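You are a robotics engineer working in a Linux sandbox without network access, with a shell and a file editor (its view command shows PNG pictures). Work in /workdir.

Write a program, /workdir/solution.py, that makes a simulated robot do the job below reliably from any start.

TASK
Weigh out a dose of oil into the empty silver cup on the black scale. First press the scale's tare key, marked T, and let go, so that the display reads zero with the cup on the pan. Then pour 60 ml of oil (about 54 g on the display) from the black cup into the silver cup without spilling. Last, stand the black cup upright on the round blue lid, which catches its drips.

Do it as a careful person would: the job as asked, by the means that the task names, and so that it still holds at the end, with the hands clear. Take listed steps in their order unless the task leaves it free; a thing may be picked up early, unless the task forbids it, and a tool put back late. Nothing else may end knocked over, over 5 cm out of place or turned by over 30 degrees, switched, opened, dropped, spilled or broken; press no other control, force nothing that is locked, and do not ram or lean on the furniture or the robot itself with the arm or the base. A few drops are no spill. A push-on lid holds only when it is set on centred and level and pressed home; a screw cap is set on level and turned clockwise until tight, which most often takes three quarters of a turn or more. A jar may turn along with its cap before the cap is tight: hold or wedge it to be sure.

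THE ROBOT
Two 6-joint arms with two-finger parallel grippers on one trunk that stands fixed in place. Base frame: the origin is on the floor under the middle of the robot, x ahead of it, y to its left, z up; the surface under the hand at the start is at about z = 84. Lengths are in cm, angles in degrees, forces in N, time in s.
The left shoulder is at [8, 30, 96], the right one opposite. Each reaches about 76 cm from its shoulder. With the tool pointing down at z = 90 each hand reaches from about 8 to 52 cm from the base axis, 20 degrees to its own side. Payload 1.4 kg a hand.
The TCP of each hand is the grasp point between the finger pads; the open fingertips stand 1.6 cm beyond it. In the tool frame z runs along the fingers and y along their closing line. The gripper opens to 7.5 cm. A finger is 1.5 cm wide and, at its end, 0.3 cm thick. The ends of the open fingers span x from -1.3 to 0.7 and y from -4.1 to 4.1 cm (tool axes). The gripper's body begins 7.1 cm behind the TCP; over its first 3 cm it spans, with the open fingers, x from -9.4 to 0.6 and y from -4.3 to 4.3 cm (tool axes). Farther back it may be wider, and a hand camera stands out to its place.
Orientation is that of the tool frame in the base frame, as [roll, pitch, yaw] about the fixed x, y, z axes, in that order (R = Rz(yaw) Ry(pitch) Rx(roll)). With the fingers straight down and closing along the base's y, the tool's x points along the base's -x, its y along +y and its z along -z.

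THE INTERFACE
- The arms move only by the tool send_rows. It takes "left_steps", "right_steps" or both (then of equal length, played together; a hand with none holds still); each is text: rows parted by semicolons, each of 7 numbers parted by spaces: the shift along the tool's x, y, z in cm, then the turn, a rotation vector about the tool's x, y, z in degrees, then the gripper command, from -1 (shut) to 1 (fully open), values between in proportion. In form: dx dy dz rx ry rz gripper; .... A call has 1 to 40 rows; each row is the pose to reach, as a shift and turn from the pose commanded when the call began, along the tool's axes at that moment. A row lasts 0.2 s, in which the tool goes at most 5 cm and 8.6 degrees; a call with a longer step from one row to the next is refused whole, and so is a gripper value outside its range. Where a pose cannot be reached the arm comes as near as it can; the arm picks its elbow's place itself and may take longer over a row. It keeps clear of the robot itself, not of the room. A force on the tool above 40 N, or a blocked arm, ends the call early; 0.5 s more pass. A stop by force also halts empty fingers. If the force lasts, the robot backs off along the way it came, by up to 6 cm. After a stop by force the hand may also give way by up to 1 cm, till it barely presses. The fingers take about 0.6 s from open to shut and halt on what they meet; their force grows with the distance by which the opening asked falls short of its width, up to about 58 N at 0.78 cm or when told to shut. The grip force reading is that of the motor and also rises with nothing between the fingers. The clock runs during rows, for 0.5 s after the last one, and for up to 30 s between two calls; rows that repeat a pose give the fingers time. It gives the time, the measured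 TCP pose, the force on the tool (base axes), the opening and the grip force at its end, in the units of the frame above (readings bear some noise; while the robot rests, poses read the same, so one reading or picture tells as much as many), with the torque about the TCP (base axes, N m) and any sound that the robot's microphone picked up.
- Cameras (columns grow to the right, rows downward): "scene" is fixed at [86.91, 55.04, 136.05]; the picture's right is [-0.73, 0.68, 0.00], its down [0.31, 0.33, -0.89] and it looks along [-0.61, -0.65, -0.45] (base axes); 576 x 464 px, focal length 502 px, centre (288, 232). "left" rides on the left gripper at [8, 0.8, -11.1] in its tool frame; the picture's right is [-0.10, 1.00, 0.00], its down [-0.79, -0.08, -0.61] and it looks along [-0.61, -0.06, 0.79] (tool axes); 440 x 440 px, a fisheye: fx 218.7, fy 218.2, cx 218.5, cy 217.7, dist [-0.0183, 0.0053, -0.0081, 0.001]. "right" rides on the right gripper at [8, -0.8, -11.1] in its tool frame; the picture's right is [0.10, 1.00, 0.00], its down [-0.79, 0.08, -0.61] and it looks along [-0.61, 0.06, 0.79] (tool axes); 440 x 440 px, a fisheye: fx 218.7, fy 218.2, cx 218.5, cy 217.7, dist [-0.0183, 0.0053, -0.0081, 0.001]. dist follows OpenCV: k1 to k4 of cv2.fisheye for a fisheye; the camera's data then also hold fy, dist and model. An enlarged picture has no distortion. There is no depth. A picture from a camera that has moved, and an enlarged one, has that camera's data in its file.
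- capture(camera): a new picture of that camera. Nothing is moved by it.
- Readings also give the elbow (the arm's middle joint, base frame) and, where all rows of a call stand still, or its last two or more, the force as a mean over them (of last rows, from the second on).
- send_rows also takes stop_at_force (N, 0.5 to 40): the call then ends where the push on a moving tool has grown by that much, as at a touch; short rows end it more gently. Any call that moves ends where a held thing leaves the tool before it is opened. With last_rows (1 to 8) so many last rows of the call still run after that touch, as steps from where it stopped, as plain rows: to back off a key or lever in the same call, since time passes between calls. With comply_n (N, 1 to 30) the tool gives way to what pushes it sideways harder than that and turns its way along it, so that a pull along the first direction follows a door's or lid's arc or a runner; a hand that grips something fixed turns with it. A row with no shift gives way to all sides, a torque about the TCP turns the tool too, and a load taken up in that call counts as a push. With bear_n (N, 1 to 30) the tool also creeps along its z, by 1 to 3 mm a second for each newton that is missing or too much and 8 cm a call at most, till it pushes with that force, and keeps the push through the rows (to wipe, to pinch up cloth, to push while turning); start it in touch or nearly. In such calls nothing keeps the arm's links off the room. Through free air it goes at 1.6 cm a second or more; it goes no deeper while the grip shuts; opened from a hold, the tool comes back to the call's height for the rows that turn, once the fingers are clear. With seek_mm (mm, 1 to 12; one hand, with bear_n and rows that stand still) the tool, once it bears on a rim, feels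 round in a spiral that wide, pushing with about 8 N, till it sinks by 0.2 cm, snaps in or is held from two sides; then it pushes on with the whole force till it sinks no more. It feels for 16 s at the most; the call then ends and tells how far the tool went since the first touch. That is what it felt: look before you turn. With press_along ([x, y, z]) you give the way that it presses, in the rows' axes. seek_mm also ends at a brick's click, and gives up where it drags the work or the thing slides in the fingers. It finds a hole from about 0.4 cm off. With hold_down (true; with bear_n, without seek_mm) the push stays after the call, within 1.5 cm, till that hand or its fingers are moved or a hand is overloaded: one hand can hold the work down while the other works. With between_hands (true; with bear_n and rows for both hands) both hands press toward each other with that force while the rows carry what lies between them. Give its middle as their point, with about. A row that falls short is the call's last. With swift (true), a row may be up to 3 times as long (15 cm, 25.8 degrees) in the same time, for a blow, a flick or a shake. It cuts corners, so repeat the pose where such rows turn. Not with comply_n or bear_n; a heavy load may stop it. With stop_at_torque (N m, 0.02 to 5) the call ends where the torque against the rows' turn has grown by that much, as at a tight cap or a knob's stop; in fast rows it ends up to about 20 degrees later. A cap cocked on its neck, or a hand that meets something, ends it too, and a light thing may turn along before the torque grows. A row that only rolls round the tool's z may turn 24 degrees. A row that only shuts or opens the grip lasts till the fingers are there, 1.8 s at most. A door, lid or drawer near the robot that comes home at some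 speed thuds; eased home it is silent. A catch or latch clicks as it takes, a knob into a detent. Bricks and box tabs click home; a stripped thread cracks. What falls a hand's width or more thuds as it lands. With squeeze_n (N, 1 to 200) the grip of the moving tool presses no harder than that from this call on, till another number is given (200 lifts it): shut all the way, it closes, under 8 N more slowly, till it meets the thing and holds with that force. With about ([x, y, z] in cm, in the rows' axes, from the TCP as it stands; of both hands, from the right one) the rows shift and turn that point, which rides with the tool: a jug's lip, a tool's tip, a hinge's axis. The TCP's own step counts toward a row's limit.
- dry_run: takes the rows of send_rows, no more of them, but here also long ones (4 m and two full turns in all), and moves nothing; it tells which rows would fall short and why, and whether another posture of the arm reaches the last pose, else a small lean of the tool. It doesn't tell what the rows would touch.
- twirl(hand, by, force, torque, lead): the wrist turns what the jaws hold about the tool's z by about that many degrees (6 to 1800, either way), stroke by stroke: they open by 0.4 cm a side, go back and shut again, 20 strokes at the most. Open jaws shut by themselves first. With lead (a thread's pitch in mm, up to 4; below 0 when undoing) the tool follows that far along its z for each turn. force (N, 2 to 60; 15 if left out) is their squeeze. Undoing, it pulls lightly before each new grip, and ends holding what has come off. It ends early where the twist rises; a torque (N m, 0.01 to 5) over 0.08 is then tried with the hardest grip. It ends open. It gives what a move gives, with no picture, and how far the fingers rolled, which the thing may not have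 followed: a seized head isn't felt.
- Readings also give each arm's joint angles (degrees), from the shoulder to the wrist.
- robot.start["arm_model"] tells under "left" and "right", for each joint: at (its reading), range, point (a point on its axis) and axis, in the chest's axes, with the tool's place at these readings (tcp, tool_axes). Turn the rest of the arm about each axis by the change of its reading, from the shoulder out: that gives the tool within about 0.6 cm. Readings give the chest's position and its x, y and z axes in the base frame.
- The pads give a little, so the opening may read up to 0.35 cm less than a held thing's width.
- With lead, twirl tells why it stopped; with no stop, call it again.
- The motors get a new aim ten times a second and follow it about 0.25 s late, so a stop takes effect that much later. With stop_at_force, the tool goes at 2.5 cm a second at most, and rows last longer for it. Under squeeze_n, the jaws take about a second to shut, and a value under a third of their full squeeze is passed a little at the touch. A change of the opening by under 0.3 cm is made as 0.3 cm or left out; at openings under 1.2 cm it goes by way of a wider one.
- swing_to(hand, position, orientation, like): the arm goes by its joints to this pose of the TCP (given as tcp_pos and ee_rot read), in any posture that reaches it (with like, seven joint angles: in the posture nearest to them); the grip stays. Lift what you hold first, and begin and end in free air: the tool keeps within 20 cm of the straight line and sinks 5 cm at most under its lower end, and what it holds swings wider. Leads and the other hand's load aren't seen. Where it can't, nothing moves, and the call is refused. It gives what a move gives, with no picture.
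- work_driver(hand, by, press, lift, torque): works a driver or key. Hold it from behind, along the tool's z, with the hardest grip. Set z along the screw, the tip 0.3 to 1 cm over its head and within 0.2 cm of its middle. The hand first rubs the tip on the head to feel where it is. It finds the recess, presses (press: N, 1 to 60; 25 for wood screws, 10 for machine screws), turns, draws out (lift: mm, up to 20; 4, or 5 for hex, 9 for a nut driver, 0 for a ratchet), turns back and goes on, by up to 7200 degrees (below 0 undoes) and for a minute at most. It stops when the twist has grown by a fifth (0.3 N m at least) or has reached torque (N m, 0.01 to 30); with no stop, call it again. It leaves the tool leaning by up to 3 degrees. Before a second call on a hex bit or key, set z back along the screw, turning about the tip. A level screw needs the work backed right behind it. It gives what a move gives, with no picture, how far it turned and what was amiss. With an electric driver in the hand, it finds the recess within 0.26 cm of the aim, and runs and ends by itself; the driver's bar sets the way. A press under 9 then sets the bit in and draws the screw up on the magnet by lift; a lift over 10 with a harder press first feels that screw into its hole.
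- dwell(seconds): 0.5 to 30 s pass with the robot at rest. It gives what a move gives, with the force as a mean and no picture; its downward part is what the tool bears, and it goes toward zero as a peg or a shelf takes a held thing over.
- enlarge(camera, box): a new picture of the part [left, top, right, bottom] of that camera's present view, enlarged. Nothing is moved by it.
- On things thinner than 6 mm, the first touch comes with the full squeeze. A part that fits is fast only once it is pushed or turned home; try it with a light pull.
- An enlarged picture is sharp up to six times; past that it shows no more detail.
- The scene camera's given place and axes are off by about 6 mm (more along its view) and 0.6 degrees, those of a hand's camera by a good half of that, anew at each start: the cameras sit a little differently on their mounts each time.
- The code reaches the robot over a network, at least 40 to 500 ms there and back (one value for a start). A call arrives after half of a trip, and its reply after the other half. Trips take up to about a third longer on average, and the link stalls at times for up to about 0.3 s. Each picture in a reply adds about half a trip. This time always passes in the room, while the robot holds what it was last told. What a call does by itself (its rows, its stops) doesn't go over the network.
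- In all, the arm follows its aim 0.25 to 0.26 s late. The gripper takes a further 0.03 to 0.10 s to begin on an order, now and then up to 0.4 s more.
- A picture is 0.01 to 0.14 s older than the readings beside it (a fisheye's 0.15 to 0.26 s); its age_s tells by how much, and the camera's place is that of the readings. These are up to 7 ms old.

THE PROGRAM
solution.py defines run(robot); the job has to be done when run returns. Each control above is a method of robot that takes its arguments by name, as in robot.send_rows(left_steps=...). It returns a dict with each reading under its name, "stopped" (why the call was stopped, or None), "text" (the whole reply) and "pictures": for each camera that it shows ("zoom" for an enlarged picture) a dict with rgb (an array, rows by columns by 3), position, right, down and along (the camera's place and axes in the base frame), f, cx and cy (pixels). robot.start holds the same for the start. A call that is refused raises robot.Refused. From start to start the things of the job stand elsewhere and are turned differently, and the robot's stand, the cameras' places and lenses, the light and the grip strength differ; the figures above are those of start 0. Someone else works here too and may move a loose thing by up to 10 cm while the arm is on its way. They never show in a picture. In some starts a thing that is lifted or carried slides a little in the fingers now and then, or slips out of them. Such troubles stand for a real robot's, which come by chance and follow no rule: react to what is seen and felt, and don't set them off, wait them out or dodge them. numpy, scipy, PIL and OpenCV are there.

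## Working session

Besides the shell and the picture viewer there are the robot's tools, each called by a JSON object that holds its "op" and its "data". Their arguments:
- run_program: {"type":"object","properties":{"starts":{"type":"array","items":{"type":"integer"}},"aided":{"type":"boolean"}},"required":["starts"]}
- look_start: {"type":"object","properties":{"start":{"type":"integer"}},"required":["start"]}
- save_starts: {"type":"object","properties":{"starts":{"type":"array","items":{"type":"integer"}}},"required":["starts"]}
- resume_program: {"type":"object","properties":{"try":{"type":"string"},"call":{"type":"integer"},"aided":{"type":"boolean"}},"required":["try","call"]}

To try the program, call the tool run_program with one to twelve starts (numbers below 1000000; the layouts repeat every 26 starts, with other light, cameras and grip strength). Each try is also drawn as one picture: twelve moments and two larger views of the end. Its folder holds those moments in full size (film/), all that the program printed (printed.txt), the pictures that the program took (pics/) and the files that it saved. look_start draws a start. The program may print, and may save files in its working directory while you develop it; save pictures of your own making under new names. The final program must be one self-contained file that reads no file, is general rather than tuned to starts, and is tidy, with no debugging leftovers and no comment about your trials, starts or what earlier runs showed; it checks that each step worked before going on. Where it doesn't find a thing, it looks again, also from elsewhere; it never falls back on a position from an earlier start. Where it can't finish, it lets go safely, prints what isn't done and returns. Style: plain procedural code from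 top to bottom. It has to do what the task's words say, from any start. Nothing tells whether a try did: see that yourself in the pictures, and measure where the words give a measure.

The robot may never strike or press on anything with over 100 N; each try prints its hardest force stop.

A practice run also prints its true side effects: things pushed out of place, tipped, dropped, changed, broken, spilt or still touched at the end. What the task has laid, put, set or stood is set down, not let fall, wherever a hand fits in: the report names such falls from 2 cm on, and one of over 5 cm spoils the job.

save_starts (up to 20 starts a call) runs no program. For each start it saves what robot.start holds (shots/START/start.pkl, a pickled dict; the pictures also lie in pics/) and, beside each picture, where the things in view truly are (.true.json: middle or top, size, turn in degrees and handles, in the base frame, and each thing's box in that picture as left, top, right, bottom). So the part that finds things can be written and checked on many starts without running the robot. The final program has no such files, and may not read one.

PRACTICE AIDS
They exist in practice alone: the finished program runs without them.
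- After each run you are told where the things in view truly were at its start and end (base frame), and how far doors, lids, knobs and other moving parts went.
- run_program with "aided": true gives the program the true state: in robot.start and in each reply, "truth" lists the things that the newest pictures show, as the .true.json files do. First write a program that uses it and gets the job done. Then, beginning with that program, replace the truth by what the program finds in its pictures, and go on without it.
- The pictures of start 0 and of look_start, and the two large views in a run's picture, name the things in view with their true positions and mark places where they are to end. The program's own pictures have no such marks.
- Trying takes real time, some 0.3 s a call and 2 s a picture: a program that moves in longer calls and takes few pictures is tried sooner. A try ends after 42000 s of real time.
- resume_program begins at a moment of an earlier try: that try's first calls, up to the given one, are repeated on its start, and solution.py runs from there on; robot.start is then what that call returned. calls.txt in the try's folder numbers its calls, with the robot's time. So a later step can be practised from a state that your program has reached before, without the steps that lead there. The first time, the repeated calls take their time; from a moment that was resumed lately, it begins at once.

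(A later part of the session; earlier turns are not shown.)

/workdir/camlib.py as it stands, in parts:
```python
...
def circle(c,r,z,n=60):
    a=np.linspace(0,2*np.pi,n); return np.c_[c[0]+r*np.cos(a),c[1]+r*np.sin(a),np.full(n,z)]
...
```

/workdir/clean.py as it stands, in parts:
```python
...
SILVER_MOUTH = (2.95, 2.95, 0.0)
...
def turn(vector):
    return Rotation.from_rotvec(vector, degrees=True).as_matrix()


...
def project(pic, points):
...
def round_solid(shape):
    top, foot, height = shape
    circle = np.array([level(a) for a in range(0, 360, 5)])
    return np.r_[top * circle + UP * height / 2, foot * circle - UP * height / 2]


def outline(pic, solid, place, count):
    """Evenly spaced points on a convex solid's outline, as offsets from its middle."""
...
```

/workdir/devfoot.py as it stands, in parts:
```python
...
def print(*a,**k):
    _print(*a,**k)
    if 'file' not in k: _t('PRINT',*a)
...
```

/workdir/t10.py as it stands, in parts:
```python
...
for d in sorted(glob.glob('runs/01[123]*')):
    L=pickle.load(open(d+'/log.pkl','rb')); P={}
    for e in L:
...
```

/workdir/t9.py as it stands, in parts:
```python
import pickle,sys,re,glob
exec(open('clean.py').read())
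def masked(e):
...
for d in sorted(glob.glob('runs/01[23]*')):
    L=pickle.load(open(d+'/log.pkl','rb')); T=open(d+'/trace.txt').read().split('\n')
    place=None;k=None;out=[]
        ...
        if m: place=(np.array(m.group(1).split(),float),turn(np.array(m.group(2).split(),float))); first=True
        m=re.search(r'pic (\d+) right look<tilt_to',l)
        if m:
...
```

View /workdir/runs/014_start16/film.png

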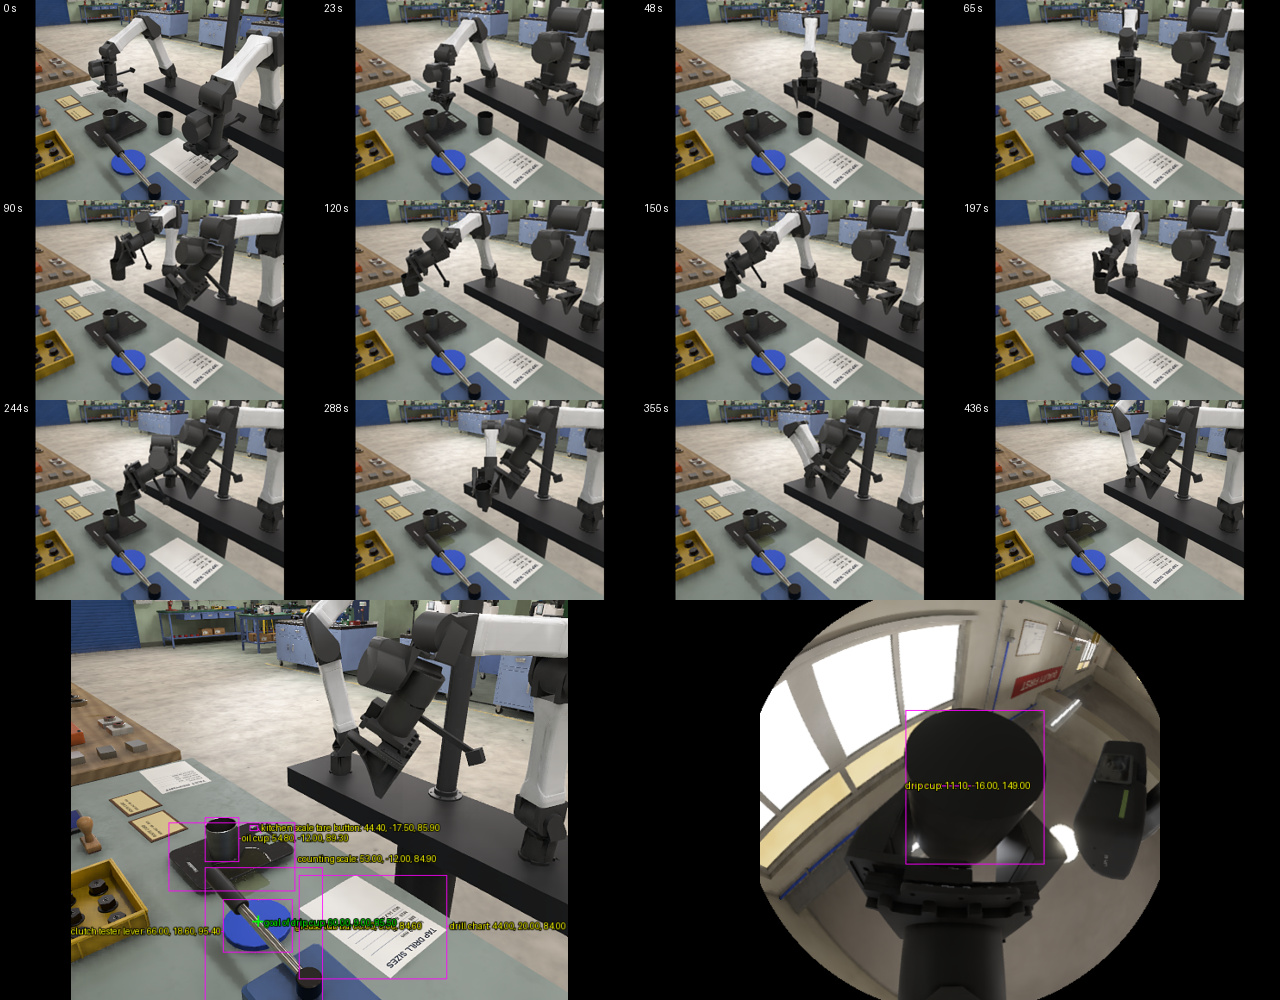

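```bash
cd /workdir; awk '$1>195 && $1<345' runs/014_start16/trace.txt | grep -v "  pic \|GRAMS 0\|follow 0.7\|send" | cut -c1-150 | sed 's/settle<approach<approach/appr/' | awk 'NR>14' | head -70
cat > t11.py <<'E'
import pickle,sys,re,glob
exec(open('clean.py').read())
d='runs/014_start16'; S=round_solid(SILVER_MOUTH); ims=[]
L=pickle.load(open(d+'/log.pkl','rb')); T=open(d+'/trace.txt').read().split('\n')
for l in T:
    m=re.search(r'pic (\d+) right',l)
    if m: k=int(m.group(1))
    m=re.search(r'find mouth.*seen (\S+) (.*) \| d.*lean (.*)',l)
    if m and k>3:
        place=(np.array(m.group(2).split(),float),turn(np.array(m.group(3).split(),float))); pic=L[k]['pic']; im=pic['rgb'].copy()
        for u in project(pic,place[0]+outline(pic,S,place,30)): cv2.circle(im,tuple(np.int32(u)),1,(255,0,0),-1)
        im=cv2.resize(im[::-1,::-1].copy(),(300,300),interpolation=cv2.INTER_AREA); cv2.putText(im,'%d %s'%(k,m.group(1)),(3,12),0,0.45,(255,255,0),1); ims.append(im)
ims=[ims[i] for i in (0,1,3,5,9,10,12,15)]
cv2.imwrite('v/a.png',np.vstack([np.hstack(ims[i:i+4]) for i in (0,4)])[...,::-1])
E
python3 t11.py
```

```text
 211.5 move r 54.8 -3.3 101.4 | err -2.61 2.72 2.91 | 1.6 -0.7 9.2 | sag -13.8 5.0 5.8 | F -2 -2 -2 | w 6.13 appr
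 211.5   TEXT ["right hand out of reach, approached as far as the arm can: row 2 (row 2: the arm can't take that pose from this posture; short by 0.6 
 212.6 move r 54.8 -3.3 101.4 | err -2.50 2.59 2.97 | 1.7 -0.8 9.1 | sag -16.3 7.6 8.7 | F -2 -1 -2 | w 6.13 appr
 212.6   find mouth r 4 seen 1.00 55.5 -11.2 92.3 | d -0.0 0.0 0.1 | lean 4.9 -0.5 -0.0
 212.6   TEXT ['left hand out of reach, approached as far as the arm can: row 17 (row 17: the arm would meet the other arm; short by 0.4 cm and 2.0 de
 217.0 move l 35.8 13.6 106.4 | err -0.19 0.76 -0.09 | 0.8 0.9 3.0 | sag -0.3 0.7 -0.5 | F 0 0 0 | w 6.13 pour
 217.0   find display 46.0 -15.1 85.3 | -0.8 -1.5 -1.0
 219.3   TEXT ["right hand out of reach, approached as far as the arm can: row 4 (row 4: the arm can't take that pose from this posture; short by 0.5 
 220.9 move r 55.0 -8.6 102.8 | err -2.23 7.55 0.98 | -27.2 -4.2 7.4 | sag -18.5 15.1 9.7 | F -0 -1 -2 | w 6.13 settle<pour
 220.9   TEXT ["right hand out of reach, approached as far as the arm can: row 4 (row 4: the arm can't take that pose from this posture; short by 0.4 
 222.4 move r 55.0 -8.6 102.8 | err -1.84 7.45 1.12 | -25.5 -4.5 7.0 | sag -20.3 22.6 10.8 | F 2 2 -2 | w 6.13 settle<pour
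 222.4   TEXT ["right hand out of reach, approached as far as the arm can: row 3 (row 3: the arm can't take that pose from this posture; short by 0.4 
 223.6 move r 55.0 -8.6 102.8 | err -1.72 7.31 1.10 | -25.0 -4.4 6.6 | sag -22.0 29.9 11.9 | F 1 1 -2 | w 6.13 settle<pour
 223.6   track seen 1.00 55.5 -11.2 92.3
 223.6   TEXT ["right hand out of reach, approached as far as the arm can: row 3 (row 3: the arm can't take that pose from this posture; short by 0.6 
 225.2 move r 55.0 -8.8 101.8 | err -1.46 7.38 1.15 | -8.5 -1.1 7.0 | sag -23.5 37.3 13.0 | F 3 4 -1 | w 6.13 tilt_to<meter_out<pour
 225.2   track seen 1.00 55.4 -11.2 92.4
 225.2   TEXT ["right hand out of reach, approached as far as the arm can: row 3 (row 3: the arm can't take that pose from this posture; short by 0.7 
 226.9 move r 55.0 -8.8 101.8 | err -1.19 7.31 1.23 | -8.6 -1.7 6.9 | sag -24.7 44.6 14.3 | F 4 5 -1 | w 6.13 tilt_to<meter_out<pour
 226.9   track seen 1.00 55.4 -11.2 92.4
 226.9   TEXT ["right hand out of reach, approached as far as the arm can: row 3 (row 3: the arm can't take that pose from this posture; short by 0.6 
 228.5 move r 55.0 -8.8 101.8 | err -1.19 7.31 2.45 | -6.4 -2.7 6.5 | sag -25.9 51.9 16.7 | F -2 -2 -2 | w 6.13 tilt_to<meter_out<pour
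 228.5   track seen 0.99 55.4 -11.1 92.3
 228.5   TEXT ["right hand out of reach, approached as far as the arm can: row 3 (row 3: the arm can't take that pose from this posture; short by 0.6 
 230.2 move r 55.0 -8.7 101.9 | err -1.05 7.05 2.25 | -8.1 -2.8 6.4 | sag -26.9 58.9 19.0 | F 0 1 -0 | w 6.13 tilt_to<meter_out<pour
 230.2   track seen 0.99 55.5 -11.1 92.4
 230.2   TEXT ["right hand out of reach, approached as far as the arm can: row 2 (row 2: the arm can't take that pose from this posture; short by 0.4 
 231.7 move r 55.0 -8.7 101.9 | err -1.07 7.02 2.22 | -8.2 -2.8 6.3 | sag -28.0 66.0 21.2 | F -0 0 0 | w 6.13 tilt_to<meter_out<pour
 231.7   track seen 0.99 55.5 -11.1 92.4
 231.7   TEXT ["right hand out of reach, approached as far as the arm can: row 2 (row 2: the arm can't take that pose from this posture; short by 0.5 
 233.1 move r 55.0 -8.7 101.9 | err -1.10 7.00 2.05 | -8.3 -2.5 6.3 | sag -29.1 73.0 23.2 | F 1 0 -0 | w 6.13 tilt_to<meter_out<pour
 233.1   track seen 1.00 55.4 -11.1 92.4
 233.1   TEXT ["right hand out of reach, approached as far as the arm can: row 2 (row 2: the arm can't take that pose from this posture; short by 0.4 
 234.6 move r 55.0 -8.7 101.9 | err -1.04 7.11 1.98 | -7.7 -2.5 6.3 | sag -30.1 80.1 25.2 | F 0 -0 -0 | w 6.13 tilt_to<meter_out<pour
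 234.6   track seen 1.00 55.4 -11.1 92.3
 234.6   TEXT ["right hand out of reach, approached as far as the arm can: row 2 (row 2: the arm can't take that pose from this posture; short by 0.4 
 236.4 move r 55.0 -8.7 101.9 | err -1.05 7.09 1.90 | -8.1 -2.6 6.2 | sag -31.2 87.2 27.1 | F -2 -2 -1 | w 6.13 tilt_to<meter_out<pour
 236.4   track seen 1.00 55.4 -11.1 92.4
 236.4   TEXT ["right hand out of reach, approached as far as the arm can: row 2 (row 2: the arm can't take that pose from this posture; short by 0.4 
 237.9 move r 55.0 -8.7 101.9 | err -1.05 7.07 1.87 | -8.1 -2.6 6.2 | sag -32.2 94.2 29.0 | F -2 -1 -1 | w 6.13 tilt_to<meter_out<pour
 237.9   track seen 1.00 55.4 -11.1 92.4
 237.9   TEXT ["right hand out of reach, approached as far as the arm can: row 2 (row 2: the arm can't take that pose from this posture; short by 0.4 
 239.3 move r 55.0 -8.6 101.9 | err -1.03 7.09 1.37 | -7.9 -2.3 5.9 | sag -33.3 101.3 30.4 | F -1 0 -2 | w 6.13 tilt_to<meter_out<pour
 239.3   track seen 0.99 55.4 -11.1 92.4
 239.3   TEXT ["right hand out of reach, approached as far as the arm can: row 3 (row 3: the arm can't take that pose from this posture; short by 0.6 
 241.0 move r 54.9 -8.6 101.9 | err -0.99 7.22 1.40 | -7.4 -2.6 5.8 | sag -34.3 108.5 31.8 | F -0 -1 -1 | w 6.13 tilt_to<meter_out<pour
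 241.0   track seen 1.00 55.4 -11.1 92.3
 241.0   TEXT ["right hand out of reach, approached as far as the arm can: row 3 (row 3: the arm can't take that pose from this posture; short by 0.6 
 242.7 move r 54.9 -8.6 101.9 | err -0.97 7.33 1.41 | -7.1 -3.2 5.2 | sag -35.2 115.9 33.2 | F 0 -0 -1 | w 6.13 tilt_to<meter_out<pour
 242.7   track seen 1.00 55.4 -11.0 92.3
 242.7   TEXT ["right hand out of reach, approached as far as the arm can: row 3 (row 3: the arm can't take that pose from this posture; short by 0.5 
 244.3 move r 54.9 -8.6 102.0 | err -1.04 7.37 0.98 | -8.1 -3.1 5.0 | sag -36.3 123.2 34.2 | F -1 -1 -1 | w 6.13 tilt_to<meter_out<pour
 244.3   track seen 1.00 55.3 -11.0 92.3
 244.3   TEXT ["right hand out of reach, approached as far as the arm can: row 3 (row 3: the arm can't take that pose from this posture; short by 0.5 
 246.0 move r 54.9 -8.5 102.0 | err -1.09 7.46 0.18 | -7.9 -2.4 4.9 | sag -37.4 130.7 34.3 | F 1 2 -1 | w 6.13 tilt_to<meter_out<pour
 246.0   track seen 1.00 55.3 -11.1 92.3
 246.0   TEXT ["right hand out of reach, approached as far as the arm can: row 5 (row 5: the arm can't take that pose from this posture; short by 0.7 
 248.2 move r 54.8 -8.6 101.9 | err -1.07 7.90 -0.95 | -6.7 -2.2 3.8 | sag -38.4 138.6 33.4 | F -3 -5 -2 | w 6.13 tilt_to<meter_out<pour
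 248.2   track seen 1.00 55.3 -11.1 92.3
 252.7 move r 54.8 -8.6 102.0 | err -1.47 10.22 -8.48 | -0.2 -0.1 0.2 | sag -39.9 148.8 24.9 | F -4 -6 -4 | w 6.13 tilt_to<meter_out<pour
 252.7   track seen 0.41 55.3 -11.1 92.0
 259.2 move r 54.8 -8.5 102.1 | err -0.79 7.25 -13.77 | 3.2 -13.6 -4.4 | sag -40.7 156.1 11.1 | F 3 1 12 | w 6.1 tilt_to<meter_out<pour
 259.2   GRAMS None pic 89 0.71 0.70 0.63 0.56 0.48 0.43 tilt 26.4
 259.2   GRAMS None pic 90 0.71 0.70 0.62 0.53 0.49 0.49 tilt 26.4
 259.2   GRAMS None pic 91 0.71 0.70 0.62 0.53 0.51 0.50 tilt 26.4
 259.2   STOP stopped in row 20 (right hand): the arm was blocked (hand on something outside); the commanded pose is now the measured one
 265.0 PRINT pour: the right arm was stopped: stopped in row 20 (right hand): the arm was blocked (hand on something outside); the commanded pose is n
 269.2 move r 53.9 -1.9 104.0 | err 0.17 0.41 -3.89 | -5.7 6.0 1.2 | sag 0.2 0.4 -3.9 | F -1 -1 -4 | w 6.1 rise
 272.9 move r 50.1 -2.5 103.7 | err 0.52 -0.01 0.53 | 0.5 -0.4 -0.7 | sag 0.7 0.4 -3.4 | F 2 1 -3 | w 6.1 appr
 274.1 move r 50.1 -2.5 103.7 | err -0.07 0.16 0.66 | 0.2 -0.2 0.1 | sag 0.6 0.6 -2.7 | F 4 4 0 | w 6.1 appr
```

View /workdir/v/a.png

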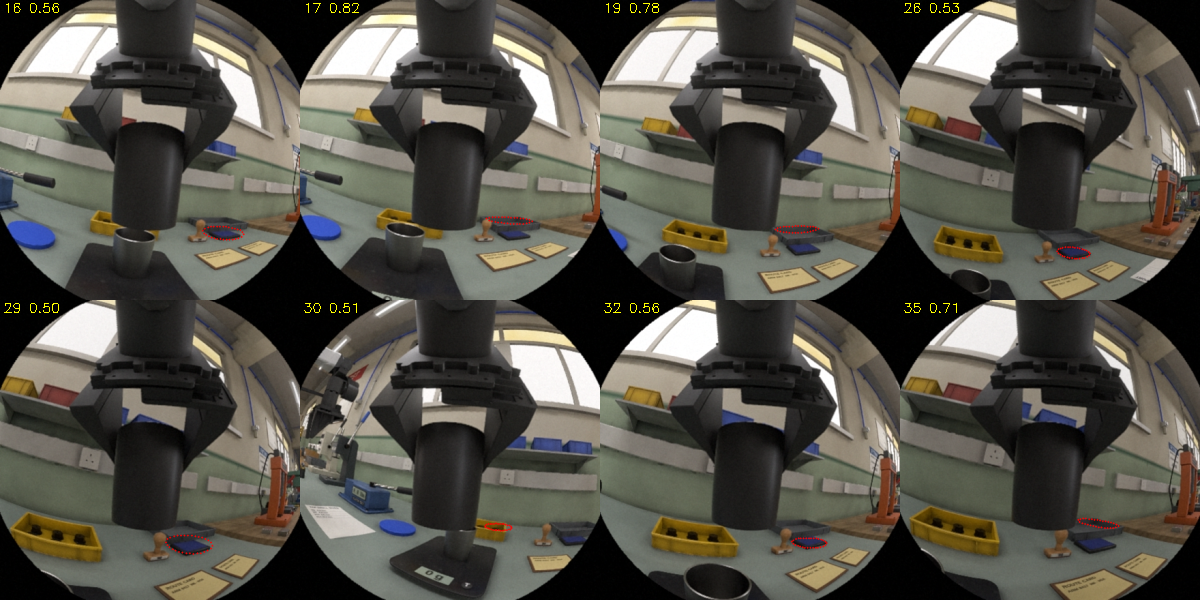

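```bash
cd /workdir; python3 - <<'E'
import pickle,numpy as np
L=pickle.load(open('runs/014_start23/log.pkl','rb')); last=None
for e in L:
    for t in e['truth'] or []:
        if t['name']=='counting scale' and t['centre']!=last: last=t['centre']; print(e['name'],e['who'],e['read']['t'],last)
E
echo; awk '/FAULT bad/{f=1} f' runs/014_start17/trace.txt | grep -v "GRAMS\|left" | cut -c1-150 | head -72
```

```text
0 look<survey<tare 6.7 [58.0, -7.0, 84.9]
122 look<survey<stand_on_lid 352.4 [57.7, -7.5, 84.9]

 169.3 PRINT FAULT bad hold at 34
 169.3   pic 60 right look<tilt_to<meter_out
 169.3   follow 0.7 seen 0.69 d -0.01 0.07 -0.15 | 0.1 -0.8 -0.3
 175.8 move r 50.5 -5.2 103.9 | err 0.31 0.29 -0.26 | 1.0 0.8 0.3 | sag -0.1 -0.2 -1.5 | F 2 1 0 | w 6.19 pour
 181.1 move l 34.0 30.0 106.0 | err 0.04 -0.20 -0.14 | -0.6 -0.2 -0.9 | sag 0.2 -0.1 -0.3 | F -4 -0 -3 | w 6.19 park<pour
 181.1 PRINT pour: the black cup has slid too far in the fingers
 186.8 move r 38.8 5.2 102.8 | err 0.15 -0.32 -0.37 | -1.5 0.4 -1.1 | sag 0.1 -0.5 -1.9 | F 3 2 -1 | w 6.19 settle<put_cup_back
 188.2 move r 38.8 5.2 102.8 | err -0.09 0.02 -0.17 | -0.4 -0.1 0.3 | sag -0.0 -0.5 -2.1 | F 3 3 -1 | w 6.19 settle<put_cup_back
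 193.5 move r 38.8 5.2 91.8 | err -0.21 -0.06 1.04 | 0.9 -1.1 0.1 | sag -0.2 -0.5 -1.0 | F 0 1 0 | w 6.19 settle<set_down<put_cup_back
 194.9 move r 38.8 5.2 91.8 | err -0.22 -0.07 -0.23 | -0.0 -0.1 0.2 | sag -0.5 -0.6 -1.2 | F -2 -2 -1 | w 6.19 settle<set_down<put_cup_back
 196.2 move r 38.8 5.2 91.8 | err -0.08 -0.02 -0.14 | -0.1 -0.1 0.1 | sag -0.5 -0.6 -1.4 | F -4 -4 -1 | w 6.19 settle<set_down<put_cup_back
 197.5 send 38.75 5.13 91.07 | sag -0.5 -0.7 -1.5 | -2.3 2.1 -0.0 | F -5 -3 0 | w 6.19 ([84.2, 92.3], 0) set_down<put_cup_back
 198.7 send 38.89 5.29 90.94 | sag -0.4 -0.5 -1.1 | -2.0 1.7 -0.0 | F -1 -2 2 | w 6.19 ([84.1, 92.1], 0) set_down<put_cup_back
 200.0 send 39.05 5.45 90.88 | sag -0.2 -0.4 -0.7 | -1.4 1.2 0.1 | F -0 0 2 | w 6.19 ([84.0, 92.1], 1) set_down<put_cup_back
 202.2 send 39.26 5.63 91.30 | sag -0.0 -0.2 -0.3 | -0.3 0.5 -0.1 | F -1 0 2 | w 7.5 ([84.0, 92.0], 0) set_fingers<set_down<put_cup_back
 206.7 move r 33.7 -0.6 104.0 | err 0.07 0.18 -0.71 | -0.4 0.5 0.0 | sag 0.0 0.0 -1.0 | F -0 2 -2 | w 7.5 rise<set_down<put_cup_back
 208.7 move r 32.2 -2.4 101.6 | err -0.10 0.02 0.66 | 1.2 -0.6 0.1 | sag -0.1 0.0 -0.3 | F -2 -1 -1 | w 7.5 pick_up_cup<pour
 208.7   pic 61 right look<locate<pick_up_cup
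 208.7   find cup r 4 seen 1.00 39.3 6.5 88.9 | d 0.2 0.8 -0.1 | lean 2.5 -0.2 0.0
 210.5 move r 32.4 -1.6 101.5 | err 0.00 -0.27 -0.04 | -0.4 0.4 -0.1 | sag -0.1 -0.2 -0.4 | F -3 -3 -3 | w 7.5 settle<approach<approach
 211.8 move r 32.4 -1.6 101.5 | err 0.04 -0.00 0.05 | -0.3 -0.1 -0.0 | sag -0.0 -0.2 -0.3 | F 0 -1 1 | w 7.5 settle<approach<approach
 211.8   pic 62 right look<locate<approach
 211.8   find cup r 4 seen 1.00 39.2 6.6 88.8 | d -0.1 0.1 -0.0 | lean 2.5 0.2 0.1
 214.4 move r 33.7 0.3 93.6 | err 0.16 0.12 0.49 | 0.4 -0.5 -0.1 | sag 0.1 -0.1 0.2 | F 1 -1 2 | w 7.5 settle<approach<approach
 215.7 move r 33.7 0.3 93.6 | err -0.04 0.02 -0.05 | 0.0 -0.1 0.2 | sag 0.1 -0.1 0.1 | F 2 -1 2 | w 7.5 settle<approach<approach
 215.7   pic 63 right look<locate<approach
 215.7   find cup r 4 seen 0.96 38.9 6.1 88.9 | d -0.2 -0.5 0.1 | lean 2.3 0.3 0.0
 218.0 move r 36.1 3.0 90.8 | err -0.30 -0.28 -0.56 | -0.5 0.7 0.2 | sag -0.2 -0.4 -0.4 | F -1 -2 1 | w 7.5 settle<approach<approach
 219.5 move r 36.1 3.0 90.8 | err 0.05 -0.00 0.00 | 0.1 0.0 -0.3 | sag -0.1 -0.4 -0.4 | F -2 -4 0 | w 7.5 settle<approach<approach
 219.5   pic 64 right look<locate<approach
 219.5   find cup r 4 seen 0.92 39.0 5.9 88.9 | d 0.0 -0.2 -0.1 | lean 2.4 0.4 0.2
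 222.7 move r 38.8 5.7 90.9 | err 0.01 0.14 0.39 | 0.5 -0.6 -0.2 | sag -0.1 -0.2 -0.0 | F -2 -3 1 | w 7.5 settle<pick_up_cup<pour
 224.0 move r 38.8 5.7 90.9 | err -0.02 0.03 -0.08 | -0.0 -0.1 0.0 | sag -0.1 -0.2 -0.1 | F -2 -2 1 | w 7.5 settle<pick_up_cup<pour
 226.6 send 38.84 5.67 90.74 | sag -0.1 -0.2 -0.1 | 0.1 0.2 -0.2 | F -3 -2 0 | w 6.19 ([84.0, 92.0], 0) set_fingers<pick_up_cup<pour
 226.6   HOLD -0.21 -0.01 1.88 | 0.0 -0.1 0.1
 226.6   pic 65 right look<pick_up_cup<pour
 226.6   follow 0.7 seen 0.78 d -0.08 0.02 -0.11 | -0.1 -1.3 -0.0
 229.4 move r 38.8 5.7 93.7 | err -0.39 -0.49 -2.14 | -2.6 2.5 0.1 | sag -0.5 -0.7 -2.3 | F -0 -0 -4 | w 6.19 settle<pick_up_cup<pour
 231.3 move r 38.8 5.7 93.7 | err -0.03 -0.07 -0.48 | -0.7 0.7 0.1 | sag -0.5 -0.8 -2.8 | F 1 0 -4 | w 6.19 settle<pick_up_cup<pour
 232.5 move r 38.8 5.7 93.7 | err 0.01 0.08 0.14 | -0.0 -0.0 0.1 | sag -0.5 -0.7 -2.6 | F 0 1 -4 | w 6.19 settle<pick_up_cup<pour
 232.5   pic 66 right look<pick_up_cup<pour
 232.5   follow 0.7 seen 0.76 d -0.05 0.03 -0.13 | -0.1 -0.8 -0.0
 236.3 move r 38.9 5.8 104.0 | err 0.38 0.26 -0.05 | 0.5 -0.5 -0.0 | sag -0.2 -0.5 -2.7 | F 1 -1 -4 | w 6.19 rise<pick_up_cup<pour
 236.3   pic 67 right look<pick_up_cup<pour
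 236.3   follow 0.7 seen 0.71 d -0.07 0.07 -0.11 | 0.1 -1.0 -0.1
 236.3   TEXT ['heard: thud']
 240.3 PRINT pour: the black cup slipped out of the fingers
 242.9 move r 32.1 -2.1 101.6 | err 0.23 0.30 0.12 | 0.3 -0.4 -0.3 | sag 0.2 0.3 0.1 | F 1 3 1 | w 7.46 pick_up_cup<pour
 242.9   pic 68 right look<locate<pick_up_cup
 242.9   find cup r 4 seen 1.00 43.8 5.6 88.7 | d 4.9 -0.3 -0.1 | lean 2.4 -0.2 -0.0
 244.9 move r 36.4 -1.9 101.4 | err -0.40 -0.26 -0.06 | -0.4 0.4 0.5 | sag -0.2 0.0 0.1 | F -3 -2 -1 | w 7.46 settle<approach<approach
 246.2 move r 36.4 -1.9 101.4 | err -0.14 -0.15 -0.16 | -0.3 0.4 0.2 | sag -0.3 -0.1 -0.1 | F -3 -2 -3 | w 7.46 settle<approach<approach
 247.4 move r 36.4 -1.9 101.4 | err 0.07 0.03 -0.06 | 0.1 0.0 0.2 | sag -0.2 -0.1 -0.2 | F -2 0 -1 | w 7.46 settle<approach<approach
 247.4   pic 69 right look<locate<approach
 247.4   find cup r 4 seen 1.00 44.0 5.4 88.8 | d 0.1 -0.2 0.0 | lean 2.5 0.0 0.1
 250.1 move r 38.0 -0.4 93.5 | err 0.34 0.21 0.70 | 0.5 -0.8 -0.2 | sag 0.1 0.1 0.5 | F 0 1 2 | w 7.46 settle<approach<approach
 251.5 move r 38.0 -0.4 93.5 | err -0.08 -0.06 -0.07 | 0.1 -0.1 -0.1 | sag 0.0 0.1 0.5 | F -0 -0 2 | w 7.46 settle<approach<approach
 251.5   pic 70 right look<locate<approach
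 251.5   find cup r 4 seen 0.98 43.6 4.9 88.9 | d -0.4 -0.5 0.2 | lean 2.4 -0.5 0.0
 253.8 move r 40.5 1.9 90.8 | err -0.29 -0.22 -0.54 | -0.4 0.8 0.0 | sag -0.3 -0.2 -0.1 | F -2 -2 1 | w 7.46 settle<approach<approach
 255.0 move r 40.5 1.9 90.8 | err 0.11 0.04 0.09 | 0.2 -0.1 -0.3 | sag -0.1 -0.1 0.0 | F -2 -3 0 | w 7.46 settle<approach<approach
 255.0   pic 71 right look<locate<approach
 255.0   find cup r 4 seen 0.96 43.5 4.9 88.9 | d -0.2 -0.0 -0.0 | lean 2.2 -0.7 0.0
 258.2 move r 43.3 4.7 90.9 | err 0.14 -0.17 0.31 | 0.4 -0.6 0.0 | sag -0.0 -0.3 0.3 | F -3 -3 0 | w 7.46 settle<pick_up_cup<pour
 259.5 move r 43.3 4.7 90.9 | err 0.13 0.05 0.07 | -0.1 0.1 -0.1 | sag 0.1 -0.2 0.4 | F 0 -2 -1 | w 7.46 settle<pick_up_cup<pour
 262.5 send 43.44 4.71 90.93 | sag 0.1 -0.2 0.4 | 0.4 -0.4 0.0 | F -3 -3 1 | w 6.15 ([84.0, 92.0], 0) set_fingers<pick_up_cup<pour
 262.5   HOLD -0.06 -0.06 2.06 | 0.0 -0.1 0.0
 262.5   pic 72 right look<pick_up_cup<pour
 262.5   follow 0.7 seen 0.79 d 0.00 0.02 -0.13 | 0.6 -0.4 -0.2
 265.3 move r 43.4 4.7 93.9 | err -0.31 -0.09 -1.47 | -1.4 1.3 -0.1 | sag -0.2 -0.3 -1.1 | F 0 -0 -2 | w 6.15 settle<pick_up_cup<pour
 267.0 move r 43.4 4.7 93.9 | err -0.29 -0.26 -1.15 | -1.5 1.5 -0.2 | sag -0.5 -0.6 -2.2 | F 2 1 -3 | w 6.15 settle<pick_up_cup<pour
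 268.9 move r 43.4 4.7 93.9 | err -0.14 -0.02 -0.03 | 0.0 0.1 0.3 | sag -0.6 -0.6 -2.3 | F 0 2 -3 | w 6.19 settle<pick_up_cup<pour
```

```bash
cd /workdir; awk '$1>268' runs/014_start17/trace.txt | grep "HOLD\|PRINT\|follow\|TEXT\|STOP" | cut -c1-120 | head -24; echo; awk '/FAULT shift lid/{f=1} f' runs/014_start23/trace.txt | grep -v "GRAMS\|left\|follow" | cut -c1-150 | sed 's/settle<approach<approach/appr/'; python3 - <<'E'
import pickle,numpy as np
L=pickle.load(open('runs/014_start23/log.pkl','rb'))
for e in L[114:]:
    print(e['name'],e['read']['t'],[(t['name'][:4],t['centre']) for t in e['truth'] if t['name'] in('counting scale','oil cup','drip cup')])
E
```

```text
 268.9   follow 0.7 seen 0.38 d -0.87 -0.04 -0.63 | 1.3 0.5 -0.1
 268.9   HOLD 0.52 0.00 4.96 | 0.0 -0.1 1.2
 268.9 PRINT pour: the black cup has slid too far in the fingers
 306.8   HOLD -0.25 -0.04 1.86 | 0.0 -0.6 0.2
 306.8   follow 0.7 seen 0.78 d -0.05 0.03 -0.08 | 0.6 -0.4 -0.5
 312.7   follow 0.7 seen 0.42 d -0.59 -0.00 -0.67 | 0.6 -0.8 0.0
 312.7   HOLD 0.39 -0.01 3.34 | 0.0 -2.6 1.1
 312.7 PRINT pour: the black cup has slid too far in the fingers
 349.1   HOLD -0.06 -0.11 2.09 | -0.0 0.1 0.1
 349.1   follow 0.7 seen 0.79 d -0.02 -0.01 -0.12 | 0.7 -0.2 -0.4
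 354.0   follow 0.7 seen 0.80 d 0.03 -0.04 -0.08 | 0.6 -0.1 -0.3
 357.8   follow 0.7 seen 0.78 d 0.01 -0.01 -0.07 | 0.5 -0.4 -0.1
 366.7   follow 0.7 seen 0.83 d -0.05 0.05 -0.10 | 0.5 -0.3 -0.1
 370.5   follow 0.7 seen 0.82 d -0.01 0.06 -0.07 | 0.5 -0.4 -0.1
 386.5   follow 0.7 seen 0.76 d 0.07 0.02 -0.07 | 0.6 -2.8 -0.6
 386.5   HOLD -0.02 -0.11 2.17 | 0.0 -2.7 0.8
 393.1   follow 0.7 seen 0.64 d -0.01 -0.01 0.00 | -0.2 -0.5 0.1
 399.4   follow 0.7 seen 0.60 d -0.03 -0.03 -0.01 | -0.5 0.4 -0.3
 405.7   follow 0.7 seen 0.66 d -0.01 -0.02 -0.00 | -0.5 0.3 -0.4
 411.0   follow 0.7 seen 0.65 d -0.02 -0.00 0.04 | -0.4 -0.0 -0.2
 416.4   follow 0.7 seen 0.67 d -0.01 0.02 0.02 | -0.6 -0.2 -0.4
 421.7   follow 0.7 seen 0.68 d 0.01 0.00 -0.01 | -0.3 -0.5 -0.2
 434.1   follow 0.7 seen 0.70 d -0.01 0.02 0.03 | -0.5 -0.4 -0.2
 439.0   follow 0.7 seen 0.68 d -0.03 0.02 0.01 | -0.5 -0.6 -0.3

 294.4 PRINT FAULT shift lid 214
 299.0 move r 49.8 3.3 97.4 | err -0.15 0.05 -0.20 | -0.4 0.2 -0.8 | sag -0.2 -0.2 -2.1 | F 5 3 -0 | w 6.22 appr
 300.0 move r 49.8 3.3 97.4 | err -0.05 -0.15 -0.26 | -0.2 0.0 0.2 | sag -0.2 -0.3 -2.3 | F 4 4 -1 | w 6.22 appr
 301.0 move r 49.8 3.3 97.4 | err -0.06 -0.12 -0.24 | -0.2 0.0 0.2 | sag -0.3 -0.4 -2.6 | F 1 0 -3 | w 6.22 appr
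 301.0   pic 117 right look<locate<approach
 301.0   find lid r 4 seen 0.98 65.6 13.4 82.2 | d 9.4 5.5 0.9 | lean -1.6 3.5 -0.0
 303.6 move r 49.7 3.1 104.0 | err 0.25 0.22 0.08 | 0.2 -0.3 0.1 | sag -0.0 -0.2 -2.5 | F -1 0 -4 | w 6.12 rise<approach<approach
 306.9 move r 58.9 8.4 98.1 | err -0.34 -0.22 1.11 | 0.1 -0.8 -0.0 | sag -0.4 -0.4 -1.4 | F -6 -3 -2 | w 6.12 appr
 308.1 move r 58.9 8.4 98.1 | err -0.05 -0.06 -0.16 | -0.0 0.1 -0.0 | sag -0.4 -0.5 -1.6 | F -6 -4 -2 | w 6.12 appr
 308.1   pic 118 right look<locate<approach
 308.1   find lid r 4 seen 1.00 65.8 13.5 82.7 | d 0.2 0.1 0.5 | lean -2.0 2.6 -0.1
 308.1   TEXT ['right hand out of reach, approached as far as the arm can: row 9 (row 9: the arm is stretched; short by 0.4 cm and 0.0 degrees)']
 310.9 move r 64.2 12.4 91.6 | err -0.48 -0.23 -2.01 | -0.8 2.3 -0.1 | sag -0.9 -0.7 -3.6 | F -0 0 -2 | w 6.12 appr
 312.5 move r 64.2 12.4 91.6 | err 0.35 0.14 2.78 | 2.2 -2.8 0.3 | sag -0.5 -0.6 -0.8 | F -2 -2 0 | w 6.12 appr
 312.5   TEXT ['right hand out of reach, approached as far as the arm can: row 2 (row 2: the arm is stretched; short by 0.7 cm and 1.0 degrees)']
 313.5 move r 64.2 12.4 91.6 | err 0.14 -0.01 1.19 | 1.0 -1.2 0.2 | sag -0.4 -0.6 0.4 | F -3 -3 -1 | w 6.09 appr
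 313.5   pic 119 right look<locate<approach
 313.5   HOLD 0.25 -0.03 1.52 | 0.0 -1.4 1.1
 313.5   find lid r 4 seen 0.56 67.1 15.8 84.5 | d 1.3 2.3 1.8 | lean -1.6 8.6 -0.0
 313.5   TEXT ['right hand out of reach, approached as far as the arm can: row 3 (row 3: the arm is stretched; short by 0.9 cm and 0.0 degrees)']
 315.1 move r 64.4 12.4 104.0 | err -0.39 -0.32 -13.01 | -1.6 2.2 -0.0 | sag -0.8 -0.9 -12.6 | F 1 1 -4 | w 6.09 rise<approach<approach
 315.1   TEXT ['right hand out of reach, approached as far as the arm can: row 4 (row 4: the arm is stretched; short by 1.4 cm and 1.0 degrees)']
 316.5 move r 62.5 10.9 100.8 | err 1.48 1.11 -2.73 | 2.6 -8.7 -1.2 | sag 0.7 0.2 -15.3 | F -0 1 1 | w 6.09 appr
 316.5   TEXT ['right hand out of reach, approached as far as the arm can: row 3 (row 3: the arm is stretched; short by 0.6 cm and 2.0 degrees)']
 317.7 move r 62.5 10.9 100.8 | err 0.50 0.49 -6.67 | -0.9 -3.2 -0.6 | sag 1.2 0.7 -22.0 | F 4 3 -4 | w 6.09 appr
 317.7   TEXT ['right hand out of reach, approached as far as the arm can: row 5 (row 5: the arm is stretched; short by 0.9 cm and 0.0 degrees)']
 319.3 move r 62.5 10.9 100.8 | err -0.10 0.18 -3.93 | 0.0 -3.3 -0.7 | sag 1.1 0.9 -25.9 | F 4 4 -2 | w 6.09 appr
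 319.3   pic 120 right look<locate<approach
 319.3   HOLD -0.40 0.02 1.65 | 0.0 -1.5 0.3
 319.3   find lid r 4 seen 0.98 66.1 13.7 82.7 | d -1.0 -2.1 -1.8 | lean -2.3 3.2 0.2
 319.3   TEXT ['right hand out of reach, approached as far as the arm can: row 2 (row 2: the arm is stretched; short by 1.0 cm and 0.0 degrees)']
 320.7 move r 64.6 12.6 91.7 | err -2.06 -1.53 5.34 | 0.5 1.4 0.6 | sag -1.0 -0.7 -20.6 | F 1 2 -1 | w 6.09 appr
 320.7   TEXT ['right hand out of reach, approached as far as the arm can: row 3 (row 3: the arm is stretched; short by 0.9 cm and 0.0 degrees)']
 321.9 move r 64.6 12.6 91.7 | err -1.77 -1.32 5.85 | 1.3 0.2 0.6 | sag -2.8 -2.0 -14.7 | F -6 -4 -1 | w 6.09 appr
 321.9   TEXT ['right hand out of reach, approached as far as the arm can: row 3 (row 3: the arm is stretched; short by 0.8 cm and 0.0 degrees)']
 323.1 move r 64.6 12.6 91.7 | err -1.55 -1.21 5.35 | 1.4 0.0 0.6 | sag -4.3 -3.2 -9.4 | F -4 -3 -0 | w 6.09 appr
 323.1   pic 121 right look<locate<approach
 323.1   HOLD -0.44 0.07 1.33 | 0.0 -1.3 0.6
 323.1   find lid r 4 seen 1.00 66.0 13.6 84.7 | d -0.0 -0.1 1.9 | lean -0.6 1.1 -0.1
 323.1   TEXT ['right hand out of reach, approached as far as the arm can: row 7 (row 7: the arm is stretched; short by 0.8 cm and 0.0 degrees)']
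 325.5 move r 64.2 12.3 91.7 | err 0.15 -0.16 4.15 | 1.5 -0.6 0.3 | sag -4.2 -3.4 -5.2 | F -3 -2 1 | w 6.09 settle<set_down<stand_on_lid
 325.5   TEXT ['right hand out of reach, approached as far as the arm can: row 5 (row 5: the arm is stretched; short by 0.8 cm and 0.0 degrees)']
 327.1 move r 64.2 12.3 91.7 | err 0.06 -0.12 -2.52 | -1.4 2.8 0.0 | sag -4.1 -3.5 -7.8 | F 6 6 -4 | w 6.09 settle<set_down<stand_on_lid
 328.7 move r 64.2 12.3 91.7 | err -0.35 -0.42 2.54 | 1.2 -1.7 0.1 | sag -4.4 -3.9 -5.2 | F -15 -11 -3 | w 6.09 settle<set_down<stand_on_lid
 329.7 send 64.06 12.07 93.74 | sag -4.2 -3.7 -5.2 | 5.0 -10.6 -0.6 | F -6 -4 -1 | w 6.09 ([89.1, 97.8], 5) set_down<stand_on_lid
 330.7 send 64.06 12.05 93.26 | sag -4.2 -3.7 -5.2 | 4.8 -10.2 -0.7 | F -11 -8 -2 | w 6.09 ([88.6, 97.3], 5) set_down<stand_on_lid
 331.7 send 64.06 12.07 92.81 | sag -4.2 -3.7 -5.2 | 4.6 -10.0 -0.6 | F -5 -4 -1 | w 6.09 ([88.2, 96.8], 5) set_down<stand_on_lid
 332.7 send 64.16 12.11 92.29 | sag -4.1 -3.7 -5.2 | 4.6 -10.0 -0.6 | F -4 -3 -0 | w 6.09 ([87.6, 96.3], 5) set_down<stand_on_lid
 333.7 send 64.31 12.22 92.16 | sag -4.0 -3.6 -4.8 | 4.8 -10.3 -0.6 | F -1 -2 -0 | w 6.09 ([87.5, 96.1], 5) set_down<stand_on_lid
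 334.7 send 64.32 12.25 91.02 | sag -4.0 -3.5 -5.4 | 4.4 -9.7 -0.6 | F -3 -3 -1 | w 6.09 ([86.3, 94.9], 4) set_down<stand_on_lid
 335.7 send 64.46 12.33 90.78 | sag -3.8 -3.5 -5.2 | 4.5 -10.0 -0.6 | F -3 -4 -1 | w 6.09 ([86.1, 94.7], 4) set_down<stand_on_lid
 336.7 send 64.58 12.38 90.29 | sag -3.7 -3.4 -5.2 | 4.6 -10.0 -0.6 | F -5 -3 1 | w 6.09 ([85.6, 94.3], 5) set_down<stand_on_lid
 337.7 send 64.67 12.43 90.03 | sag -3.6 -3.4 -4.9 | 4.7 -10.2 -0.6 | F -5 -4 0 | w 6.09 ([85.4, 94.0], 5) set_down<stand_on_lid
 338.7 send 64.77 12.54 89.75 | sag -3.5 -3.2 -4.7 | 4.8 -10.3 -0.6 | F -8 -6 2 | w 6.09 ([85.1, 93.8], 5) set_down<stand_on_lid
 339.7 send 64.96 12.66 89.75 | sag -3.3 -3.1 -4.2 | 5.2 -10.9 -0.7 | F -3 -3 1 | w 6.09 ([85.1, 93.8], 5) set_down<stand_on_lid
 340.7 send 65.21 12.77 89.75 | sag -3.1 -3.0 -3.7 | 5.5 -11.3 -0.7 | F -3 -2 2 | w 6.09 ([85.1, 93.9], 6) set_down<stand_on_lid
 342.8 send 65.30 12.82 89.69 | sag -3.0 -3.0 -3.8 | 5.6 -11.4 -0.8 | F -4 -2 1 | w 7.48 ([85.2, 93.2], 0) set_fingers<set_down<stand_on_lid
 347.4 move r 57.8 7.4 104.0 | err -2.40 -0.98 -3.41 | 0.3 -0.5 0.1 | sag -5.4 -3.9 -7.2 | F 5 3 -1 | w 7.48 rise<set_down<stand_on_lid
 349.2 move r 53.6 5.1 104.0 | err -0.70 -0.22 -0.46 | -0.0 -0.1 0.1 | sag -6.1 -4.2 -7.6 | F 5 2 1 | w 7.48 rise<survey<stand_on_lid
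 352.4 move r 37.0 -14.0 111.0 | err -1.45 -0.32 -5.53 | -0.8 0.5 0.3 | sag -7.6 -4.5 -13.2 | F -0 -1 -2 | w 7.48 survey<stand_on_lid
 352.4   pic 122 right look<survey<stand_on_lid
 352.4   find lid r 30.0 seen 0.71 65.2 13.8 80.4 | d 17.2 13.8 -4.2 | lean -1.9 4.1 -0.0
 352.4   find cup r 30.0 seen 0.59 65.5 13.3 84.9 | d 17.5 13.3 -3.1 | lean 1.4 0.5 -0.0
 355.2 move r 42.0 -2.0 111.0 | err -1.39 -0.99 3.56 | 1.3 -1.3 -1.2 | sag -8.9 -5.5 -9.6 | F 2 0 4 | w 7.48 survey<stand_on_lid
 355.2   pic 123 right look<survey<stand_on_lid
 355.2   find cup r 30.0 seen 1.00 64.2 11.9 85.3 | d 16.2 11.9 -2.7 | lean 0.2 -0.0 0.3
 355.2 PRINT Done.
114 281.8 [('drip', [57.6, -3.1, 96.9]), ('oil ', [59.8, -7.0, 89.3]), ('coun', [58.0, -7.0, 84.9])]
115 285.2 [('drip', [58.1, -3.0, 99.7]), ('oil ', [59.8, -7.0, 89.3]), ('coun', [58.0, -7.0, 84.9])]
116 287.0 [('drip', [58.1, -3.0, 99.7]), ('oil ', [59.8, -7.0, 89.3]), ('coun', [58.0, -7.0, 84.9])]
117 301.0 [('drip', [49.0, 3.8, 96.8]), ('oil ', [59.8, -7.0, 89.3]), ('coun', [58.0, -7.0, 84.9])]
118 308.1 [('drip', [58.0, 8.9, 97.4]), ('oil ', [59.8, -7.0, 89.3]), ('coun', [58.0, -7.0, 84.9])]
119 313.5 [('drip', [64.4, 13.6, 91.2]), ('oil ', [59.8, -7.0, 89.3]), ('coun', [58.0, -7.0, 84.9])]
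120 319.3 [('drip', [60.9, 11.2, 95.9]), ('oil ', [59.8, -7.0, 89.3]), ('coun', [58.0, -7.0, 84.9])]
121 323.1 [('drip', [62.5, 12.4, 96.5]), ('oil ', [59.8, -7.0, 89.3]), ('coun', [58.0, -7.0, 84.9])]
122 352.4 [('drip', [64.7, 13.3, 89.2]), ('oil ', [59.5, -7.5, 89.3]), ('coun', [57.7, -7.5, 84.9])]
123 355.2 [('drip', [64.7, 13.3, 89.2]), ('oil ', [59.5, -7.5, 89.3]), ('coun', [57.7, -7.5, 84.9])]
```

```bash
cd /workdir; cat kin.py | head -50; python3 - <<'E'
import pickle,numpy as np
s=pickle.load(open('shots/23/start.pkl','rb')); m=s['arm_model']['right']
for k,v in m.items(): print(k,v)
print([k for k in s if k not in('pictures',)])
for n in range(0,26,3):
    s=pickle.load(open(f'shots/{n}/start.pkl','rb')); print(s['chest position'], s['arm_model']['right']['joints'][1]['point'] if 'joints' in s['arm_model']['right'] else '')
E
```

```text
import numpy as np, pickle
from scipy.spatial.transform import Rotation as Rot
from scipy.optimize import least_squares
S=pickle.load(open('/workdir/shots/0/start.pkl','rb'))
M=S['arm_model']; CH=np.array([0,0,96.])
IDX=[0,1,3,4,5,6]
def rod(a,t):
    K=np.array([[0,-a[2],a[1]],[a[2],0,-a[0]],[-a[1],a[0],0]])
    return np.eye(3)+np.sin(t)*K+(1-np.cos(t))*K@K
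def fk(hand,q,M=M,pts=False):
    m=M[hand]; R=np.eye(3); p=np.zeros(3); P=[];A=[]
    for i,qi in zip(IDX,q):
        a=np.array(m['axis'][i]); a/=np.linalg.norm(a); c=np.array(m['point'][i])
        P.append(R@c+p+CH); A.append(R@a)
        r=rod(a,np.radians(qi-m['at'][i]))
        p=p+R@(c-r@c); R=R@r
    T=np.array(m['tool_axes']).T
    out=(R@np.array(m['tcp'])+p+CH, R@T)
    return out+(np.array(P),np.array(A)) if pts else out
def ik(hand,p,R,q0=None):
    m=M[hand]; lo=np.array([m['range'][i][0] for i in IDX]); hi=np.array([m['range'][i][1] for i in IDX])
    q=np.array([m['at'][i] for i in IDX]) if q0 is None else np.array(q0,float)
    for it in range(60):
        pp,RR,P,A=fk(hand,q,pts=True)
        e=np.r_[p-pp,20*Rot.from_matrix(R@RR.T).as_rotvec()]
        if np.linalg.norm(e)<1e-3: break
        J=np.vstack([np.cross(A,pp-P).T,20*A.T])
        dq=np.degrees(J.T@np.linalg.solve(J@J.T+1.0*np.eye(6),e))
        q=np.clip(q+dq*min(1,20/np.abs(dq).max()),lo,hi)
    return q,np.linalg.norm(e),np.minimum(q-lo,hi-q)
def tool(head,pitch,roll=0):
    h,t=np.radians([head,pitch])
    z=np.array([np.cos(h)*np.cos(t),np.sin(h)*np.cos(t),-np.sin(t)]); y=np.array([-np.sin(h),np.cos(h),0])
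    return np.c_[np.cross(y,z),y,z]@rod([0,0,1],np.radians(roll))
if __name__=='__main__':
    for h in M:
        print(h,fk(h,[M[h]['at'][i] for i in IDX]))
    for q3 in [2,30,60,90,120,150,175]:
        _,_,P,_=fk('left',[0,26,q3,0,90,0],pts=True); print(q3,np.linalg.norm(P[3]-P[1]))
at [0.15, 26.7, 0.0, 93.36, 60.6, 90.39, -0.25]
range [[-148.0, 173.0], [-88.0, 118.0], [0.0, 0.0], [2.0, 175.0], [-88.0, 88.0], [2.0, 178.0], [-118.0, 118.0]]
point [[6.0, -30.0, -4.09], [8.0, -29.99, 0.0], [8.0, -29.99, 0.0], [19.86, -29.96, 23.59], [44.07, -29.9, 16.51], [47.94, -29.89, 9.06], [43.95, -29.93, 5.58]]
axis [[0.0, 0.0, 1.0], [-0.0026, 1.0, 0.0], [0.0, 0.0, 0.0], [-0.0026, 1.0, 0.0], [-0.0026, 1.0, 0.0], [-0.9999, -0.0026, 0.0115], [-0.0114, -0.0068, -0.9999]]
slides [False, False, False, False, False, False, False]
tcp [39.4, -30.05, -7.47]
tool_axes [[-0.9999, -0.007, 0.0115], [-0.007, 1.0, -0.0068], [-0.0114, -0.0068, -0.9999]]
['stopped', 'text', 't', 'left_tcp_pos', 'left_ee_rot', 'left_contact_force', 'left_moment', 'left_gripper_width', 'left_grip_force', 'left_joint angles', 'left_elbow', 'right_tcp_pos', 'right_ee_rot', 'right_contact_force', 'right_moment', 'right_gripper_width', 'right_grip_force', 'right_joint angles', 'right_elbow', 'chest position', 'chest axes', 'arm_model']
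[0.0, -0.01, 96.01] 
[0.01, 0.01, 96.0] 
[-0.01, -0.0, 95.99] 
[0.0, -0.0, 96.01] 
[-0.02, 0.01, 95.99] 
[-0.02, 0.0, 95.99] 
[0.0, 0.0, 95.99] 
[0.0, -0.0, 96.0] 
[0.01, 0.01, 95.99] 
```

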